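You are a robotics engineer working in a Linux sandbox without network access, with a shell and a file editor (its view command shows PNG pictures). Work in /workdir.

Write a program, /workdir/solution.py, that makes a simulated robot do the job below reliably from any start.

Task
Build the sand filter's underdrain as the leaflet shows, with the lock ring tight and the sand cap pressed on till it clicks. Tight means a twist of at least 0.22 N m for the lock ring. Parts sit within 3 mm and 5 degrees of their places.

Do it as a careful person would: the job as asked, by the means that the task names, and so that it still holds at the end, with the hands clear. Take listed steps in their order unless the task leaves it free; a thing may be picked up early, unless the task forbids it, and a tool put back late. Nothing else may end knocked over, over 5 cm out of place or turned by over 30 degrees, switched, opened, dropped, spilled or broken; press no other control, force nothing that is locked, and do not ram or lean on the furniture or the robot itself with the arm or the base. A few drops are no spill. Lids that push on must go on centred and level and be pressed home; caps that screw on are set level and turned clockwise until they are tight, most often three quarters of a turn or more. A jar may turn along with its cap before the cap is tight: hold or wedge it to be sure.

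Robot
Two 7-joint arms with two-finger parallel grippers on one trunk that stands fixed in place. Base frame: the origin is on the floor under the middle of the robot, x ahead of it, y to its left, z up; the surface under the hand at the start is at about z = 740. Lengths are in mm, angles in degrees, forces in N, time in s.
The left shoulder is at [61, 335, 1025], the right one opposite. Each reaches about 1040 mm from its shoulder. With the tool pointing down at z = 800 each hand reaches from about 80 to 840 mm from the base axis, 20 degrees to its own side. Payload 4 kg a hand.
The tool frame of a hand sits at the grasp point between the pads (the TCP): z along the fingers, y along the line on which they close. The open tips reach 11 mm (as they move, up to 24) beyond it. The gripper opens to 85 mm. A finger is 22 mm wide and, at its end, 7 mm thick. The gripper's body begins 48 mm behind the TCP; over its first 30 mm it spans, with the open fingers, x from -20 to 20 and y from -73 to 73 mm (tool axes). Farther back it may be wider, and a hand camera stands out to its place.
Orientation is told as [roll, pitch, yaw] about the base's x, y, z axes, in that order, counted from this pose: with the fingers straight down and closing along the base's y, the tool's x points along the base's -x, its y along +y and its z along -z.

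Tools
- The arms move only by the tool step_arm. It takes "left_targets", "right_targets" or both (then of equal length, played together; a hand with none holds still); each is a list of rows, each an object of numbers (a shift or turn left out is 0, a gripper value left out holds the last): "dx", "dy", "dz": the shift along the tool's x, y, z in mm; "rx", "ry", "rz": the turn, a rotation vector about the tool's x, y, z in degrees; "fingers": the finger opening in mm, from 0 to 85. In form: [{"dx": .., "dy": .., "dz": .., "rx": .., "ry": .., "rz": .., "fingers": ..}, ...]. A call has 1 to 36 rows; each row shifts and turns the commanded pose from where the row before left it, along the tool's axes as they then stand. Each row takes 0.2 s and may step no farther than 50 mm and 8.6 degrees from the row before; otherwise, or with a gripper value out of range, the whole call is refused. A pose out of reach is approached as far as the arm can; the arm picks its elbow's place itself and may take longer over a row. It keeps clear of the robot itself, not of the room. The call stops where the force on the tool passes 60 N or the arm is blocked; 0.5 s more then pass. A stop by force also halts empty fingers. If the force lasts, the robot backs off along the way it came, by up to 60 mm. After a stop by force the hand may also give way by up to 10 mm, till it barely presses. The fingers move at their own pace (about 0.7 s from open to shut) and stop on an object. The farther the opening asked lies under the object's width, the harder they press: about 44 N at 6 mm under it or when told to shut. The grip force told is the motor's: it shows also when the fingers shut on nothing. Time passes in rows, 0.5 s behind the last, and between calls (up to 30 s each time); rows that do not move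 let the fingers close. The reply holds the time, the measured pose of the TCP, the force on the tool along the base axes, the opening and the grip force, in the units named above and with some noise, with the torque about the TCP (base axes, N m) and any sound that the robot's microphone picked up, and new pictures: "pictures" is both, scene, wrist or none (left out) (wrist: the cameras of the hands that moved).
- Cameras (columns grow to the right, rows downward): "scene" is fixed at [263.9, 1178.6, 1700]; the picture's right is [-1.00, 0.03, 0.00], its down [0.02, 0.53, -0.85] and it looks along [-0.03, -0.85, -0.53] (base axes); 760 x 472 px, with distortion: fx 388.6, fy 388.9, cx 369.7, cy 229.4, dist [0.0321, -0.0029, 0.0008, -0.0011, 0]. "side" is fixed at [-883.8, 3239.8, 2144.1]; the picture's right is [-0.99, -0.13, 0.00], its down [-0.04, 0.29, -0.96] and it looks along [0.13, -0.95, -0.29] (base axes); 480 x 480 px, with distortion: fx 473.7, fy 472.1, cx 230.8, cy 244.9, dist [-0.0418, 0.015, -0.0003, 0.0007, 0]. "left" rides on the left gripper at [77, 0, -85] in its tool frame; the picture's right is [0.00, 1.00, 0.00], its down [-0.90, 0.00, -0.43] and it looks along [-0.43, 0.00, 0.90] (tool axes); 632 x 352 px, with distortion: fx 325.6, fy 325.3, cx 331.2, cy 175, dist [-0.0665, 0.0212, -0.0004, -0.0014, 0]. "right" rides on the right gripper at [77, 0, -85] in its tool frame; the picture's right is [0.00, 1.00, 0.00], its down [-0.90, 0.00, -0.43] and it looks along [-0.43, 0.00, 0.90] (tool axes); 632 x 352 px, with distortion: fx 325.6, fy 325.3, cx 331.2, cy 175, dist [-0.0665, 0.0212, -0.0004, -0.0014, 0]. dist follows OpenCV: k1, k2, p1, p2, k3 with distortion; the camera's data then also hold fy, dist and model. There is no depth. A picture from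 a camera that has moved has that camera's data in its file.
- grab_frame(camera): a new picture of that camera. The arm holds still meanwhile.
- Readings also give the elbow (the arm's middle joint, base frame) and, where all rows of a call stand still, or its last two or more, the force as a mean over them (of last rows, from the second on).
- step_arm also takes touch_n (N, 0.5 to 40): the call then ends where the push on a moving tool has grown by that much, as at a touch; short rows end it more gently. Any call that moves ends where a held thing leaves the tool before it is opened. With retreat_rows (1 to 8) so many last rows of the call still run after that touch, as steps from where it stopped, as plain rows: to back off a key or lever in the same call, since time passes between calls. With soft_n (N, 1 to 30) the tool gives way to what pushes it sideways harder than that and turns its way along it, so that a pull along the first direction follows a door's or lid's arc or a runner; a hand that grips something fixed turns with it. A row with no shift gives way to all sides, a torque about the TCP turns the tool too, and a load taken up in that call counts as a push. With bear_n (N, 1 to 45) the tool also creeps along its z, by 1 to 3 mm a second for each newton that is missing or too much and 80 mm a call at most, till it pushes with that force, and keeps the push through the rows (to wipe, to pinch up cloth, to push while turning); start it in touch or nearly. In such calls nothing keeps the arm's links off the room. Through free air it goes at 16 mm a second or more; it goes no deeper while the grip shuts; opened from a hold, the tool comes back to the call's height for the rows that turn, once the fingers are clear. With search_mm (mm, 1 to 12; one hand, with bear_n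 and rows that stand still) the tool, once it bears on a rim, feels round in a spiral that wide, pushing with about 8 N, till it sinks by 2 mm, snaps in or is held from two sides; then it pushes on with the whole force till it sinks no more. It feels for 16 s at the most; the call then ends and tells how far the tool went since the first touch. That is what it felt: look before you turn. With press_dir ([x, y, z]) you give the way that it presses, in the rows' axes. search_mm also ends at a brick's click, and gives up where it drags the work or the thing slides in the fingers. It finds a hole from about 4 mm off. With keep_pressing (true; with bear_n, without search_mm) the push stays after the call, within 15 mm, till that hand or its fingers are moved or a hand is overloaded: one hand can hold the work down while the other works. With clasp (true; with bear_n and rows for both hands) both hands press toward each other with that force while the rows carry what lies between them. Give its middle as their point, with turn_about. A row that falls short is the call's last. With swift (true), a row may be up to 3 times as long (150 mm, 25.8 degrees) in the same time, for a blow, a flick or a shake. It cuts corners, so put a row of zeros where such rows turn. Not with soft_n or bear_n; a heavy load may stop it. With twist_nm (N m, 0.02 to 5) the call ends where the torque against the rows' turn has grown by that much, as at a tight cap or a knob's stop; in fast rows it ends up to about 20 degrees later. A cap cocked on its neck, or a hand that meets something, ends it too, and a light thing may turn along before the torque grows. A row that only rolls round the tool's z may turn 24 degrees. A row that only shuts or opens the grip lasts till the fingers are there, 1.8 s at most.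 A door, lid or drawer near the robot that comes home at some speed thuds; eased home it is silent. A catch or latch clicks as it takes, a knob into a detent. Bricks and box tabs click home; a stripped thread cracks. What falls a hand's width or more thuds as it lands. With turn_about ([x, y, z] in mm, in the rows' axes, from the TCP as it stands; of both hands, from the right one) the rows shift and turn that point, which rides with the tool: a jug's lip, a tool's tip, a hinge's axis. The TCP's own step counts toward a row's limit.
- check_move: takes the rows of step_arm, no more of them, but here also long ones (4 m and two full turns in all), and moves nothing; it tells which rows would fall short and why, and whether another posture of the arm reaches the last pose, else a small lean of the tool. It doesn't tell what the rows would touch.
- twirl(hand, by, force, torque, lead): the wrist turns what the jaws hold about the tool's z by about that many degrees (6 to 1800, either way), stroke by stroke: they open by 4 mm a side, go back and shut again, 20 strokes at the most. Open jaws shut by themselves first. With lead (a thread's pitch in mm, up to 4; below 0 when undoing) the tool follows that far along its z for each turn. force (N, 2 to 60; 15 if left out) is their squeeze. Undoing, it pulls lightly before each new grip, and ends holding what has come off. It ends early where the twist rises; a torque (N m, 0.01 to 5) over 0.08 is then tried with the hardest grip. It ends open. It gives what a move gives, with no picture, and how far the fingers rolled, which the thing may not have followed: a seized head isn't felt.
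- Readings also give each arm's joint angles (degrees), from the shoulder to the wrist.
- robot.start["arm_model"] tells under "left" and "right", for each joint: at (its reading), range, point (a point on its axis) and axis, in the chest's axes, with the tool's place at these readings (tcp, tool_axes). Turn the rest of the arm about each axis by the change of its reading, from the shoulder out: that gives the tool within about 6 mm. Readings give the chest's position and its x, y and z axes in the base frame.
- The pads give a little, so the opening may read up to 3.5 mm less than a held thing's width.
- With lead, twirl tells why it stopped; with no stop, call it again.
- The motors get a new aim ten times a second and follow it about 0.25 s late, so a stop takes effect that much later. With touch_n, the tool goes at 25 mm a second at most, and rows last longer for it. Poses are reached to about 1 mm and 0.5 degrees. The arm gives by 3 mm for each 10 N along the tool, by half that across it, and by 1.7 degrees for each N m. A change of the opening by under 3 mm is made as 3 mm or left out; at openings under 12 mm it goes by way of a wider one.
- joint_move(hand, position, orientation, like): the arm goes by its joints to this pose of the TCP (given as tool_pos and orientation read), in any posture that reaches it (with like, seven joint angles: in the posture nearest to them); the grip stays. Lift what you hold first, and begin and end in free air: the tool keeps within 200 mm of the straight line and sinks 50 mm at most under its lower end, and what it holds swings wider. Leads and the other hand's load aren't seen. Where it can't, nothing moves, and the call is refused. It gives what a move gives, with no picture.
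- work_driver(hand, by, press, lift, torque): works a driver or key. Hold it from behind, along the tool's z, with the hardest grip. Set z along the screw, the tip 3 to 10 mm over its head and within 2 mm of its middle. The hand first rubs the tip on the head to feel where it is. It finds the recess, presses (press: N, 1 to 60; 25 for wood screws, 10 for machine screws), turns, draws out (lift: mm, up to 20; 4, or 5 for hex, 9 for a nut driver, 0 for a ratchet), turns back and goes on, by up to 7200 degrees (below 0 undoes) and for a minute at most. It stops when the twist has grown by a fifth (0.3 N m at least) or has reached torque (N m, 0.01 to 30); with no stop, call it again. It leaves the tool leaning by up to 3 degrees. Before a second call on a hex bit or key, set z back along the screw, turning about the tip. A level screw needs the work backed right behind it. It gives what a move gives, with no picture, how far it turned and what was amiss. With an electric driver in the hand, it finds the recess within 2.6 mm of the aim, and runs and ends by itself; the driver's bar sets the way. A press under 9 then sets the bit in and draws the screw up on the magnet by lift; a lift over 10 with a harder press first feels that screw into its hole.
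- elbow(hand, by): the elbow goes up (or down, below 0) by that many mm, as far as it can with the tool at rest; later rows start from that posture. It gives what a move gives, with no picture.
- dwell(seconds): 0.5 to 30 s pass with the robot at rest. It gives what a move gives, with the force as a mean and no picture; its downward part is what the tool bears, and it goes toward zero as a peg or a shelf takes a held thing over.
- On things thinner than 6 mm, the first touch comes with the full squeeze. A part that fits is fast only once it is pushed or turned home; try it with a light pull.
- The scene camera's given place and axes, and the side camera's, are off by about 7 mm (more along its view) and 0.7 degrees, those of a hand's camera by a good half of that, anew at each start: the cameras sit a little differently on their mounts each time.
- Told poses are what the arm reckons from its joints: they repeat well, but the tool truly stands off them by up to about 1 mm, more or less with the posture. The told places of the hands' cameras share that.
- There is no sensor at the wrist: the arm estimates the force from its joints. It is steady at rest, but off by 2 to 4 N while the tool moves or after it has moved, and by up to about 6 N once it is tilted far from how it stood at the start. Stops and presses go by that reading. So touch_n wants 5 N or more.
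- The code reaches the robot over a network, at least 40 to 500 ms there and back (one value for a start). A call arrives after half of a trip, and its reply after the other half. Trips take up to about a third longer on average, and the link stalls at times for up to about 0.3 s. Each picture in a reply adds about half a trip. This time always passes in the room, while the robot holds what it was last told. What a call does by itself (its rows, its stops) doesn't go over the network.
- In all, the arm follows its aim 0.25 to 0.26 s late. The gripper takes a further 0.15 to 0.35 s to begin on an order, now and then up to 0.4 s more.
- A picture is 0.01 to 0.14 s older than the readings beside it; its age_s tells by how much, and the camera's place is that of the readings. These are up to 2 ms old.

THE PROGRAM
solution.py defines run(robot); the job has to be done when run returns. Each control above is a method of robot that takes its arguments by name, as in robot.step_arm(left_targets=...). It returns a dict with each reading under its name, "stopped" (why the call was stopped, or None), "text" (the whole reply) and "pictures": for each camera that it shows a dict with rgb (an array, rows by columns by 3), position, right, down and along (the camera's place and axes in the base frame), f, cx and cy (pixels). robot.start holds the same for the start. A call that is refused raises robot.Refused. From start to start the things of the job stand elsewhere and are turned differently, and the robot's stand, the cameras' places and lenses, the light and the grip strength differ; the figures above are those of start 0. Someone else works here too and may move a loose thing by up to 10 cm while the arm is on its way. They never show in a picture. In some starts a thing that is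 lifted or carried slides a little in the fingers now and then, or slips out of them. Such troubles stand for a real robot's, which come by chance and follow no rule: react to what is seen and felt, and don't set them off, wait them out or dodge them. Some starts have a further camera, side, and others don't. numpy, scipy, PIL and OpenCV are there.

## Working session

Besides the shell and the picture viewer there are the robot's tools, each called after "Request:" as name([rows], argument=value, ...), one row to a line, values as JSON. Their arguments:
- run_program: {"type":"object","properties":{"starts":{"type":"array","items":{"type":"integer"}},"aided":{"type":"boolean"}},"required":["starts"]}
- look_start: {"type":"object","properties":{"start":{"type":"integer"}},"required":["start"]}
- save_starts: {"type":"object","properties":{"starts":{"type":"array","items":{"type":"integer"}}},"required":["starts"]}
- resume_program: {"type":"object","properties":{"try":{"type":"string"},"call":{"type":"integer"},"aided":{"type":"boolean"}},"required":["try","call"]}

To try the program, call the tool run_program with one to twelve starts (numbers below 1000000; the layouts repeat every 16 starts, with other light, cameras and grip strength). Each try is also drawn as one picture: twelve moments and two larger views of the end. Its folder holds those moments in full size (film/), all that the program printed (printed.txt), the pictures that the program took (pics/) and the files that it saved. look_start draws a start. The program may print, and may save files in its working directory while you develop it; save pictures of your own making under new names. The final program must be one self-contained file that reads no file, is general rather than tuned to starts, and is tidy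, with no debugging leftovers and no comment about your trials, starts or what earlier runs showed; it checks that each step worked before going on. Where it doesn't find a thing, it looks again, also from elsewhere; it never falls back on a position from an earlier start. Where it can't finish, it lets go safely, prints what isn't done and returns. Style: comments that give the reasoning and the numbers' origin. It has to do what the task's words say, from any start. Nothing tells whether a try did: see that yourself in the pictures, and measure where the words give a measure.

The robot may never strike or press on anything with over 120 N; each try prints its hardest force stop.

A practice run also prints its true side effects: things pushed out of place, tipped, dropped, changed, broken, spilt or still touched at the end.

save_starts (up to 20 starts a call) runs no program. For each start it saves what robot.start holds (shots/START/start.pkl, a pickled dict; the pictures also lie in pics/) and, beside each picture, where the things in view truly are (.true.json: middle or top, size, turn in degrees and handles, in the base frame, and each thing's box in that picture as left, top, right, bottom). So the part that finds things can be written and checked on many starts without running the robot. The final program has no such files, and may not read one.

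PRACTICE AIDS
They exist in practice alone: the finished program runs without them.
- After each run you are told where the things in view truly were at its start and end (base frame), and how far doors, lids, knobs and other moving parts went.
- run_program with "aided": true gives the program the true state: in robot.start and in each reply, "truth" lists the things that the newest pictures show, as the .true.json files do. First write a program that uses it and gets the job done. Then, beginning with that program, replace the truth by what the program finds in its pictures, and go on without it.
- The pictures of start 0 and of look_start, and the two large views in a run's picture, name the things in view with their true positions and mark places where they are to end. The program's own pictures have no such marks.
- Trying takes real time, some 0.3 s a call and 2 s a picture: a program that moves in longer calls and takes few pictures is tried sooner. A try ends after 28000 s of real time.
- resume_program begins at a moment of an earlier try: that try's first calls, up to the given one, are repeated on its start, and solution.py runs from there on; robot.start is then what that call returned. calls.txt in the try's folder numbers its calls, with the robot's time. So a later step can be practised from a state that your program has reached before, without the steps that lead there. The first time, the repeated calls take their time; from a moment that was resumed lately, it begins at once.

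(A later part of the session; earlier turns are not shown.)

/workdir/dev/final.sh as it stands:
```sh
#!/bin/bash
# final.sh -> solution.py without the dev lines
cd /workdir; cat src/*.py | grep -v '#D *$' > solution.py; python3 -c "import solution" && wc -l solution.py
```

```bash
cd /workdir && sed -n 150,180p runs/043_start209/log.txt | cut -c1-260; echo; sed -n 160,178p runs/043_start212/log.txt | cut -c1-260; echo; sed -n 36,100p runs/043_start212/log.txt | cut -c1-220
```

```text
[275]    down [0.33 0.11 1.36] [ 2.  -0.1  4.2] [47.7, 73.0, 48.6, 41.3, -47.0, 78.4, -143.1]
[278]   pic 51 left [635.5 -70.8 834.1]
[278]    seated 0.9 0.97 [0.   0.42 1.47] 0.21
[278] STATE s09 calls 159
[278] PICK slotted lateral [811.4  183.16 754.03] left cost 34.04 rpy [  0.  16. 170.] twist -2.21
[283]   pic 52 left [769.9 189.7 829.2]
[283] SETBACK the slotted lateral isn't where it was
[283] STATE s10 calls 161
[285]   pic 53 left [770.1 189.8 829.3]
[285] PICK slotted lateral [714.75 189.5  754.03] left cost 2.06 rpy [  0.  -0. 170.] twist -2.85
[287]   pic 54 left [695.  193.1 837.8]
[291]   pic 55 left [714.7 189.2 766.5]
[291]    at grasp 0.94 0.95 shift [ 0.11 -0.05  0.6 ] [-0.   -0.03  0.06] in tool [-0.17 -0.26 12.47] q [20.8, 66.2, 25.1, 49.0, -24.5, 68.9, 9.0]
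[292]    closed 23.5 31.2 [0.3 1.4 0.1]
[293] RELOCATE
[293]    spot [720.   180.   740.03] pitch 0.0 of 0.0 spin 60 gap 35
[296]   pic 56 left [720.7 180.4 791.9]
[296]    grip [-0.27  0.   12.97] free 0.91 0.66 [ 0.03 -0.    0.07] [-0.01 -0.08 -0.12] 23.5
[298]    set down [720.66 179.7  753.97] wanted [720.   180.   754.04] tilt 90.09
[301]   pic 57 left [707.2 164.8 832.9]
[301] STATE s11 calls 176
[301] PICK slotted lateral [720.55 179.84 754.03] left cost 2.33 rpy [ 0. -0. 50.] twist 116.6
[307]   pic 58 left [733.4 195.7 837.3]
[310]   pic 59 left [720.3 179.2 767.3]
[310]    at grasp 0.92 0.89 shift [0.13 0.02 0.21] [-0.   -0.84  0.11] in tool [-0.55  0.19 13.27] q [14.2, 66.3, 4.5, 45.6, -4.4, 68.3, 118.7]
[312]    closed 24.1 31.7 [1.6 0.9 1.6]
[313] INSERT 1 twist 118.94
[315]   pic 60 left [648.6  57.9 807.1]
[315]    grip [-0.55 -0.   13.57] free 0.9 0.68 [-0.03  0.02  0.26] [ 0.   -0.07  0.09] 24.1
[315]    refit filter hub 0.74 0.34 [580.12   8.19 740.03] moved [-0.34 -0.59  0.  ] 0.07
[316]      settle [-0.53 -0.18 -0.34]

[309]    mid None [-6.11 -0.2  -0.06]
[310]    down [0.19 1.09 1.79] [ 2.  -0.4  0.6] [53.2, 60.6, 28.0, 63.9, -28.0, 61.7, -101.8]
[313]   pic 55 left [ 527.2 -101.2  837.7]
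[313]    seated 0.86 1.0 [0.   0.29 0.86] 0.05
[313] STATE s11 calls 175
[313] PICK slotted lateral [477.02 515.71 754.02] left cost 1.94 rpy [  0.  -0. 106.] twist 96.84
[319]   pic 56 left [470.  535.1 835.6]
[319] SETBACK the slotted lateral isn't where it was
[319] STATE s12 calls 177
[320]   pic 57 left [470.2 535.3 835.7]
[320] PICK slotted lateral [481.47 503.46 754.02] left cost 1.64 rpy [  0.  -0. -76.] twist -82.16
[326]   pic 58 left [486.1 483.9 837.5]
[330]   pic 59 left [481.7 503.8 767.3]
[330]    at grasp 0.96 0.9 shift [-0.2  -0.27  0.29] [ 0.01 -0.41  0.1 ] in tool [-0.21 -0.08 13.28] q [0.3, 45.9, 35.3, 105.4, -39.0, 41.4, -46.6]
[331]    closed 23.6 32.6 [ 0.5 -0.9 -0.4]
[332] INSERT 6 twist -159.49
[337]   pic 60 left [597.2 -69.1 806.2]
[337]    grip [-0.04 -0.   13.28] free 0.97 0.66 [-0.18  0.24  0.39] [-0.   -0.1  -0.05] 23.6
[337]    refit filter hub 0.8 0.37 [550.21   0.21 740.02] moved [ 0.41 -1.04  0.  ] -0.21

[126]      slotted lateral [776.37 312.78 754.25] tilt 90.0 yaw 111.82 doubt 0.0
[126]      slotted lateral [477.02 515.71 754.25] tilt 90.0 yaw 106.5 doubt 0.0
[126]      diffuser basket [653.71  74.95 756.25] tilt 0.0 yaw 0.0 doubt 0.0
[126]      standpipe [ 829.69 -246.81  827.75] tilt 0.0 yaw 0.0 doubt 0.0
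[126]      leaflet [983.97 119.91 871.75] tilt 0.0 yaw -6.0 doubt 0.0
[126] STATE s00 calls 52
[126] STATE s01 calls 52
[126] SITE 2.34 [550.     0.   740.25] 33.0 [120, 76, 26, -26, -75, -119, -160, 160]
[126] STATE s02 calls 52
[126] PICK lock ring [503.65 -24.13 748.25] right cost 6.1 rpy [   0.   -0. -150.] twist 5.09
[137]   pic 23 right [486.5 -34.3 831.7]
[141] SETBACK the fingers met something on their way down
[141] STATE s03 calls 55
[144]   pic 24 right [503.3 -23.3 810.1]
[144] PICK lock ring [551.4  -70.76 748.25] right cost 0.03 rpy [   0.   -0. -150.] twist -1.68
[145]   pic 25 right [534.3 -81.6 833.8]
[149]   pic 26 right [550.8 -71.1 763.1]
[149]    at grasp 0.86 1.0 shift [-0.61 -0.18  0.93] [ 0.01 -0.8   0.  ] in tool [ 0.72  0.26 22.85] q [26.4, 51.1, -2.3, 82.5, 2.5, 46.3, 0.6]
[150]    closed 55.9 34.4 [0.2 1.2 1.1]
[151] RELOCATE
[151]    spot [ 660.   -160.    740.25] pitch 0.1 of 0.1 spin 0 gap 35
[153]   pic 27 right [ 658.7 -160.4  788.7]
[153]    grip [ 0.76  0.   23.15] free 0.97 0.82 [-0.34 -0.19  0.2 ] [ 0.   -1.04  0.  ] 55.9
[156]    set down [ 660.03 -160.67  739.86] wanted [ 660.   -160.    740.25] tilt 1.14
[159]   pic 28 right [ 641.7 -170.5  828. ]
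[159] STATE s04 calls 71
[163] PICK diffuser basket [653.71  74.95 756.02] left cost 6.13 rpy [  0.  -0. 150.] twist 6.34
[168]   pic 29 left [636.2  84.9 846.1]
[172]   pic 30 left [653.5  74.9 776.3]
[172]    at grasp 0.92 1.0 shift [-0.11 -0.02  0.15] [ 0.   -0.28 -0.  ] in tool [-0.22  0.37 36.28] q [26.5, 60.8, 8.4, 56.6, -8.2, 63.3, 11.3]
[173]    closed 57.6 36.2 [ 1.4 -0.8 -0.1]
[174] RELOCATE
[174]    spot [680.   140.   740.02] pitch 0.2 of 0.2 spin 0 gap 35
[176]   pic 31 left [680.6 140.3 801.7]
[176]    grip [-0.34  0.   36.67] free 0.94 0.79 [-0.31  0.06  0.35] [-0.03 -0.19  0.  ] 57.6
[178]    set down [680.49 139.96 739.77] wanted [680.   140.   740.02] tilt 0.1
[181]   pic 32 left [662.5 150.  846.4]
[181] STATE s05 calls 84
[181] PICK filter hub [778.98  60.06 772.02] left cost 32.15 rpy [  0.  16. 165.] twist -7.63
[183]   pic 33 left [741.5  70.  863.8]
[187]   pic 34 left [776.9  60.4 801.4]
[187]    at grasp 0.82 0.79 shift [-0.13 -0.11  0.31] [0.06 0.05 0.07] in tool [-15.45   0.33  59.42] q [24.7, 65.6, 11.2, 43.1, -10.2, 56.1, -1.9]
[188]    closed 32.4 36.2 [ 1.8 -1.   0.8]
[192]    follow left {} [550.1  -0.4 829.2] F [-1.2  1.2  1.3] open 21.6 stopped in row 7 (left hand): the held thing left the tool; the commanded pose is now the measured one
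[192] SETBACK left hand: stopped in row 7 (left hand): the held thing left the tool; the commanded pose is now the measured one
[192] STATE s06 calls 91
[195]   pic 35 left [545.    1.8 847.9]
[195] PICK filter hub [556.59  -3.38 772.02] left cost 0.09 rpy [  0.  -0. 150.] twist -4.26
[196]   pic 36 left [539.2   6.6 869.3]
[200]   pic 37 left [557.4  -3.2 799.7]
[200]    at grasp 0.78 0.82 shift [-0.37 -0.32  0.52] [-0.03  0.31 -0.05] in tool [-0.63  0.57 59.68] q [37.5, 52.5, 7.7, 70.7, -7.3, 57.1, 1.2]
[202]    closed 32.9 36.0 [-0.3 -1.9  0.6]
[204]   pic 38 left [550.    0.1 825.7]
[204]    grip [-0.77 -0.   60.08] free 0.79 0.74 [0.01 0.26 0.04] [0.03 0.02 0.01] 32.9
[208]    set down [550.47  -0.24 740.18] wanted [550.     0.   740.25] tilt 0.24
[210]   pic 39 left [532.2  10.3 870.4]
[210] STATE s07 calls 107
[210] PICK slotted lateral [757.81 219.8  754.02] left cost 0.18 rpy [  0.  -0. 179.] twist -8.84
[213]   pic 40 left [737.5 220.1 836.9]
[218]   pic 41 left [757.4 219.7 766.8]
[218]    at grasp 0.97 0.9 shift [0.43 0.02 0.27] [ 0.   -0.09 -0.03] in tool [ 0.08 -0.25 12.78] q [11.7, 72.3, 12.5, 32.0, -12.4, 76.4, -4.5]
[219]    closed 23.6 28.6 [ 1.7 -0.4  0.2]
[220] INSERT 3 twist -25.39
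[224]   pic 42 left [467.6  18.6 807.1]
[224]    grip [-0.15 -0.   13.18] free 0.96 0.66 [-0.18 -0.04  0.16] [-0.02 -0.06  0.04] 23.6
```

```bash
cd /workdir && cat src/70_hands.py
```

```text
# ---------------------------------------------------------------------------
# Moving about, finding things, picking them up and setting them down.
# ---------------------------------------------------------------------------

PIPE_SLIDE = 43                                 # how far the pipe can slide down before it leaves the finger tips


class Hands:
    """Both arms, of which one works at a time."""

    def __init__(self, robot):
        self.robot = robot
        self.arms = self.left, self.right = Arm(robot, "left"), Arm(robot, "right")
        self.world = World()
        self.working = None
        self.misses = []                        # grasps that didn't work
        self.searches = 0
        self.prepared = False

    def other(self, arm):
        return self.left if arm is self.right else self.right

    def travel(self, arm, target, fingers=None):
        """Take the hand to a pose by the lowest way that clears everything."""
        other = self.other(arm)
        points = np.vstack([self.world.obstacles(but=[arm.held]), carry(other.tool, box_cloud(hand_boxes(other.opening)))])
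        opening = max(arm.opening, fingers or 0)

        def gap_at(p):
            low = lowest(hand_boxes(opening), p)
            if arm.held is not None:
                low = min(low, carry(p @ arm.grip, arm.held.kind.cloud)[:, 2].min())
            return min(clearance(arm, p, opening, points), low - self.world.table)

        # Things are known to a few mm, so 20 is ample; near its ends a way can't be clearer than they are.
        wanted = np.clip(min(gap_at(arm.aim), gap_at(target)) - 1, 0.5, 20)
        # The pipe may hang lower than it was taken, so it is lifted before it goes across.
        least = (max if arm.held is not None and arm.held.kind is PIPE else min)(arm.aim[2, 3], target[2, 3])
        for other_way in (False, True):
            best = (-np.inf, None)
            for height in np.arange(least, max(1130, least + 1, arm.aim[2, 3] + 1), 25):
                route = arm.route(target, height, other_way)
                halves = [blend(a, b, 0.5) for a, b in zip([arm.aim] + route, route)]
                gap = min(map(gap_at, route + halves))
                if gap >= best[0]:
                    best = gap, route
                if gap >= wanted:
                    break
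            stop = arm.follow(best[1] + [target], fingers)
            if stop:
                raise Setback("%s hand: %s" % (arm.side, stop))
            if arm.is_at(target, 5, 3):
                return
            arm.raise_elbow()
        raise Setback("the %s hand can't get there" % arm.side)

    def park(self, arm):
        """Out of the other arm's way and above the leaflet's height."""
        place = np.array([440, arm.sign * 540, self.world.table + 330])
        if norm(arm.aim[:3, 3] - place) > 10:
            yaw = yaw_of(arm.aim)
            turned = [pose(place, tool_axes(yaw + d)) for d in (0, 30, -30, 60, -60)]
            self.travel(arm, next(p for p in turned if abs(arm.twist(p)) < 155))
        if arm.flipped:
            arm.unflip()
        arm.raise_elbow()

    def overview(self, arm, shift=0.0, spin=0.0):
        """Pictures of this arm's half of the table, from higher than anything on it.

        The last looks straight down before the leaflet, against which white parts don't show from the front."""
        pictures = []
        for x, y, yaw, pitch in ((500, 60, 0, -8), (460, 250, 40, 6), (400, 470, 60, 12), (540, 400, 40, -10),
                                 (490, 110, 160, 3), (770, 200, 180, 25)):
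            place = x + shift, arm.sign * (y + shift), self.world.table + 360
            self.travel(arm, arm.within_reach(pose(place, tool_axes(arm.sign * (yaw + spin), pitch))), fingers=85)
            pictures.append(arm.look())
        return pictures

    def survey(self):
        pictures = {}
        self.park(self.right)
        for arm in self.arms:
            pictures[arm] = self.overview(arm)
            self.park(arm)
        everything = pictures[self.left] + pictures[self.right]
        self.world.map_table(everything)
        self.world.map_leaflet(everything)
        for picture in everything:
            self.world.observe(picture)
        return pictures

    def calibrate(self, arm, pictures):
        """Look at a cluster of parts from all round, leaning both ways, and solve for the camera's mount."""
        parts = [t.middle for t in self.world.others(None) if t.kind in PARTS and t.kind is not PIPE]
        points = self.world.obstacles()
        spots = [np.array([x, arm.sign * y, self.world.table]) for x in range(420, 621, 40) for y in range(60, 341, 40)]
        spots.sort(key=lambda s: -sum(np.exp(-(norm(p - s) / 150) ** 2) for p in parts))
        for spot in spots[:12:4]:
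            for twist, pitch in ((140, 0), (85, -28), (30, 20), (-30, -25), (-85, 20), (-140, -5)):
                yaw = heading(spot - arm.shoulder) + 180 - twist
                for distance in range(130, 331, 25):
                    view = backed(pose(spot, tool_axes(yaw, pitch)), distance)
                    if arm.reaches(view) and clearance(arm, view, 85, points) >= 35:
                        self.travel(arm, view, fingers=85)
                        pictures.append(arm.look())
                        break
            if self.world.calibrate(arm, pictures):
                return self.park(arm)
        raise Setback("the %s camera's mount couldn't be measured" % arm.side)

    def prepare(self):
        pictures = self.survey()
        for arm in self.arms:
            self.calibrate(arm, pictures[arm])
        everything = pictures[self.left][:6] + pictures[self.right][:6]
        self.world.border = None
        self.world.map_table(everything)
        self.world.map_leaflet(everything)
        for arm in self.arms:
            for picture in pictures[arm]:
                self.world.observe(picture)
        self.prepared = True

    def use(self, arm):
        if self.working not in (None, arm):
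            self.park(self.working)
        self.working = arm
        self.world.set_table(arm.table)
        return arm

    def look(self, arm):
        picture = arm.look()
        self.world.observe(picture, skip=[arm.held])
        return picture

    def best_grasp(self, thing, grasps, arms=None, max_lean=np.inf):
        """The least awkward of these grasps that is in reach and clear of the other things, or None."""
        points = self.world.obstacles(but=[thing])
        best = None
        for lean, tool, width in sorted(grasps(thing, self.world.table), key=lambda grasp: grasp[0]):
            for arm in (arms or self.arms) if lean <= max_lean and (best is None or 2 * lean < best.cost) else ():
                twist, way = abs(arm.twist(tool)), (tool, backed(tool, 35), viewpoint(tool))
                if twist > 160 or not all(map(arm.reaches, way)) or headroom(arm, tool, width + 16) < 7:
                    continue
                cost = 2 * lean + 0.02 * twist + 0.2 * max(twist - 120, 0) + 6 * (arm is not self.working)
                cost += 15 * sum(miss.arm is arm and alike(miss.tool, tool, 20, 40) for miss in self.misses)
                for play in (16, 8):            # how much wider than the thing the fingers come down
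                    if best is None or cost < best.cost:
                        gap = min(clearance(arm, p, width + play, points) for p in way)
                        total = cost + (16 - play) + 3 * max(12 - gap, 0)
                        if gap > 2 and (best is None or total < best.cost):
                            best = Grasp(total, arm, tool, width, width + play)
        return best

    def any_grasp(self, thing):
        return thing.ready(self.world.table) and self.best_grasp(thing, usual_grasps) or self.best_grasp(thing, odd_grasps)

    @staticmethod
    def come_down(arm, tool):
        """Bring the open fingers round a thing, the last 45 mm along their own line."""
        if arm.follow(straight(arm.aim, backed(tool, 45)) + straight(backed(tool, 45), tool, 15), touch_n=8):
            raise Setback("the fingers met something on their way down")
        if not arm.is_at(tool, 1.0, 1.0):
            arm.settle(tool, 0.8)

    def pick(self, thing, grasp):
        arm, kind = self.use(grasp.arm), thing.kind
        planned, relative = thing.pose, inverse(thing.pose) @ grasp.tool
        log('PICK', kind.name, thing.middle, arm.side, 'cost', grasp.cost, 'rpy', np.round(to_rpy(grasp.tool[:3, :3])), 'twist', arm.twist(grasp.tool)) #D
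        self.misses.append(grasp)               # until it has worked
        self.travel(arm, viewpoint(grasp.tool), fingers=grasp.opening)
        arm.raise_elbow()
        if thing not in self.world.observe(arm.look()):
            thing.doubt = max(thing.doubt, 30.0)
        if thing.doubt or not alike(planned, thing.pose, 10, 10):
            raise Setback("the %s isn't where it was" % kind.name)
        tool = thing.pose @ relative
        self.come_down(arm, tool)
        # It may have been moved while the hand came down. This slanting view is less exact than
        # the one from above, so it serves as the reference for later views of the held thing.
        fit = refine([arm.look()], kind, thing.pose, (4, 2, 4, 0.3, 6, 2), arm.tool[:3, :3], self.world.others(thing))
        log('   at grasp', fit.support, fit.share, 'shift', (carry(fit.pose, kind.middle) - thing.middle) @ arm.tool[:3, :3], turn_vector(fit.pose[:3, :3] @ thing.pose[:3, :3].T) @ arm.tool[:3, :3], 'in tool', (inverse(arm.tool) @ thing.pose)[:3, 3], 'q', arm.joints) #D
        if fit.support < 0.55 or norm(carry(fit.pose, kind.middle) - thing.middle) > 4:
            raise Setback("the %s isn't between the fingers" % kind.name)
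        arm.bias = inverse(arm.tool) @ fit.pose @ inverse(thing.pose) @ arm.tool
        arm.set_fingers(grasp.width - 11)
        log('   closed', arm.opening, arm.reply[arm.side + '_finger_force'], arm.force) #D
        if not grasp.width - 6 < arm.opening < grasp.width + 2:
            raise Setback("the fingers didn't close on the %s" % kind.name)
        arm.hold(thing, thing.pose)
        arm.pinched = arm.opening
        self.expect(arm.nudge(Z * 25))
        self.misses.pop()
        return arm

    @staticmethod
    def expect(stop):
        if stop:
            raise Setback(stop)

    def check_grip(self, arm, picture):
        """See how the held thing sits now. Between flat pads it can only slide, or turn about the closing line."""
        thing, axes = arm.held, arm.tool[:3, :3]
        pinch = arm.tool @ pose(Z * (tip_reach(arm.opening) - 8))

        def fit_from(*motion):
            start = moved(arm.tool @ arm.bias @ arm.grip, pinch, np.array(motion))
            fit = refine([picture], thing.kind, start, (4, 1, 4, 0.3, 6, 0.3), axes)
            return fit._replace(pose=arm.tool @ inverse(arm.tool @ arm.bias) @ fit.pose)

        fit = fit_from(0, 0, 0, 0, 0, 0)
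        if fit.support < 0.9:
            down = unit(-axes[2] * (1, 0, 1))
            slips = range(0, PIPE_SLIDE if thing.kind is PIPE else 10, 3)
            tried = [fit_from(*down * slip, 0, swivel, 0) for slip in slips for swivel in range(-15, 16, 5)]
            fit = max(tried, key=lambda f: f.support - 0.002 * norm(f.pose[:3, 3] - thing.pose[:3, 3]))
        d = inverse(arm.tool) @ fit.pose @ inverse(arm.grip) #D
        log('   grip', arm.grip[:3, 3], 'free', fit.support, fit.share, (carry(fit.pose, thing.kind.middle) - thing.middle) @ axes, turn_vector(d[:3, :3]), arm.opening) #D
        if fit.support < 0.5:
            raise Setback("the %s isn't in the fingers as it was taken" % thing.kind.name)
        arm.hold(thing, fit.pose)

    def lower(self, arm, depth, touch=7):
        """Go down until the load is taken or depth is passed. Returns how far the tool got."""
        start = arm.tool[2, 3]
        stop = arm.nudge(-Z * depth, step=4, touch_n=touch)
        if stop and "changed by as much" not in stop:
            raise Setback(stop)
        return start - arm.tool[2, 3]

    def let_go(self, arm):
        thing, arm.held = arm.held, None
        arm.set_fingers(arm.opening + (8 if thing.kind.aside else 14))
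        self.expect(arm.follow(straight(arm.aim, backed(arm.aim, 45), 15)
                               + straight(backed(arm.aim, 45), arm.within_reach(viewpoint(arm.aim)))))

    def set_down(self, arm, at):
        thing, depth = arm.held, 150
        above = shifted(at, Z * (PIPE_SLIDE + 7 if thing.kind is PIPE else 25))
        self.travel(arm, above @ inverse(arm.grip))
        with suppress(Setback):                 # if it isn't seen how it is held, touch alone has to tell
            self.check_grip(arm, self.look(arm))
            depth = 32
        if thing_clearance(thing.kind, at, self.world.obstacles(but=[thing])) < 4:
            raise Setback("the place for the %s is taken" % thing.kind.name)
        if thing.kind is PIPE:                  # it topples from 8 degrees on
            self.expect(arm.go(shifted(at, Z * 25) @ inverse(arm.grip)))
        pads = lowest(hand_boxes(arm.opening)[:2], arm.tool) - self.world.table
        self.lower(arm, min(depth, pads + 1, headroom(arm, arm.tool, arm.opening + 14) - 5))
        log('   set down', thing.pose[:3, 3], 'wanted', at[:3, 3], 'tilt', thing.tilt) #D
        thing.settle(self.world.table)
        self.let_go(arm)
        self.look(arm)

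    def drag(self, thing):
        """Where no grasp has room, the shut fingers stand in the thing's hole or on its top, and draw it clear."""
        world, points = self.world, self.world.obstacles(but=[thing])
        ways = [level(a) * 60 for a in range(0, 360, 15)]
        way = max((w for w in ways if world.room_on_table(thing.middle + w) > thing.kind.size), default=np.zeros(3),
                  key=lambda w: sum(thing_clearance(thing.kind, shifted(thing.pose, w * s), points) for s in (0.2, 0.5, 1)))
        point = np.append(thing.middle[:2], thing.cloud[:, 2].max() + tip_reach(0))
        tools = [(arm, pose(point, tool_axes(yaw))) for arm in self.arms for yaw in range(0, 360, 30)]

        def room(arm, tool):
            return min(clearance(arm, shifted(tool, s), 0, points, 15) for s in (-Z * 8, way)) - abs(arm.twist(tool)) / 99

        options = [(room(arm, tool), arm, tool) for arm, tool in tools if arm.reaches(tool) and arm.reaches(shifted(tool, way))]
        gap, arm, tool = max(options, key=lambda option: option[0], default=(-1, None, None))
        log('DRAG', thing.kind.name, thing.middle, way, gap) #D
        if gap < 0:
            raise Setback("the fingers can't get at the %s" % thing.kind.name)
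        self.travel(self.use(arm), backed(tool, 20), fingers=0)
        depth = lowest(hand_boxes(0), arm.tool) - world.table - 4
        if self.lower(arm, depth) < depth - 2:
            arm.nudge(-Z * 2.5)                 # about 6 N, for the tips to take it along
        arm.nudge(way, step=8)
        thing.pose, thing.doubt = shifted(thing.pose, way), 60.0
        self.expect(arm.nudge(Z * 60))

    def withdraw(self, arm):
        """Take stock of what a hand holds after a setback, and draw it back till it is clear of everything."""
        arm.rest()
        thing = arm.held
        if thing is not None and arm.opening < arm.pinched - 5:
            print("The %s slipped out of the fingers." % thing.kind.name)
            arm.held, thing.doubt = None, 100.0
            thing.settle(self.world.table)
        elif thing is None and arm.opening > 3 and arm.squeeze > 3:
            arm.set_fingers(arm.opening + 14)
        points = self.world.obstacles(but=[arm.held])
        way = -arm.aim[:3, 2] if arm.held is None else Z
        clear = [d for d in range(0, 151, 10) if clearance(arm, shifted(arm.aim, way * d), arm.opening, points) > 12]
        distance = max(min(clear, default=150), self.world.table + 70 - arm.aim[2, 3])
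        if distance > 0:
            arm.go(arm.within_reach(shifted(arm.aim, way * distance), lean=0), 15)

    def look_round(self, thing):
        """Three pictures of the place where a thing was last seen."""
        def awkward(arm):                       # 450 from the shoulder is the middle of a hand's range
            return abs(norm((thing.middle - arm.shoulder)[:2]) - 450) + 150 * (arm is not self.working)

        arm = self.use(min(self.arms, key=awkward))
        toward, middle, pictures = heading(thing.middle - arm.shoulder), thing.middle, []
        up = max(self.world.table + 290 - middle[2], 150)
        for twist in np.copysign(110, arm.twist(arm.tool)) * np.array([1, 0, -1]) + wrap(self.searches * 23, 60):
            axes = tool_axes(toward + 180 - twist)
            self.travel(arm, arm.within_reach(pose(middle + up * (Z + axes[:, 0] / 4), axes)), fingers=85)
            pictures.append(self.look(arm))
        return pictures

    def search(self):
        """Look for what is missing: first round where it was last seen, then over the whole table."""
        for thing in self.world.things:
            if thing.doubt:
                self.world.locate(thing, self.look_round(thing))
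        self.searches += 1                      # each search looks from other places
        for arm in self.arms:
            if self.world.missing():
                pictures = self.overview(self.use(arm), wrap(self.searches * 47, 120), self.searches * 17 % 40)
                for picture in pictures:
                    self.world.observe(picture)
                for thing in self.world.things:
                    if thing.doubt:
                        self.world.locate(thing, pictures)
        if self.world.missing():
            raise Setback("not found: " + ", ".join(kind.name for kind in self.world.missing()))
```

```bash
cd /workdir && export OMP_NUM_THREADS=1 OPENBLAS_NUM_THREADS=1 && dev/final.sh && python3 dev/lint.py | head -4 && cp solution.py /tmp/final_044.py && grep -n -i -E "log\(|truth|#D|pickle|open\(" solution.py | head
```

```text
2276 solution.py
unused top ['run']
attrs set, never read set()
unused in locate {'taken'}
long []
364:    log = np.log(cv2.GaussianBlur(rgb, (0, 0), 0.9) + 6)
```

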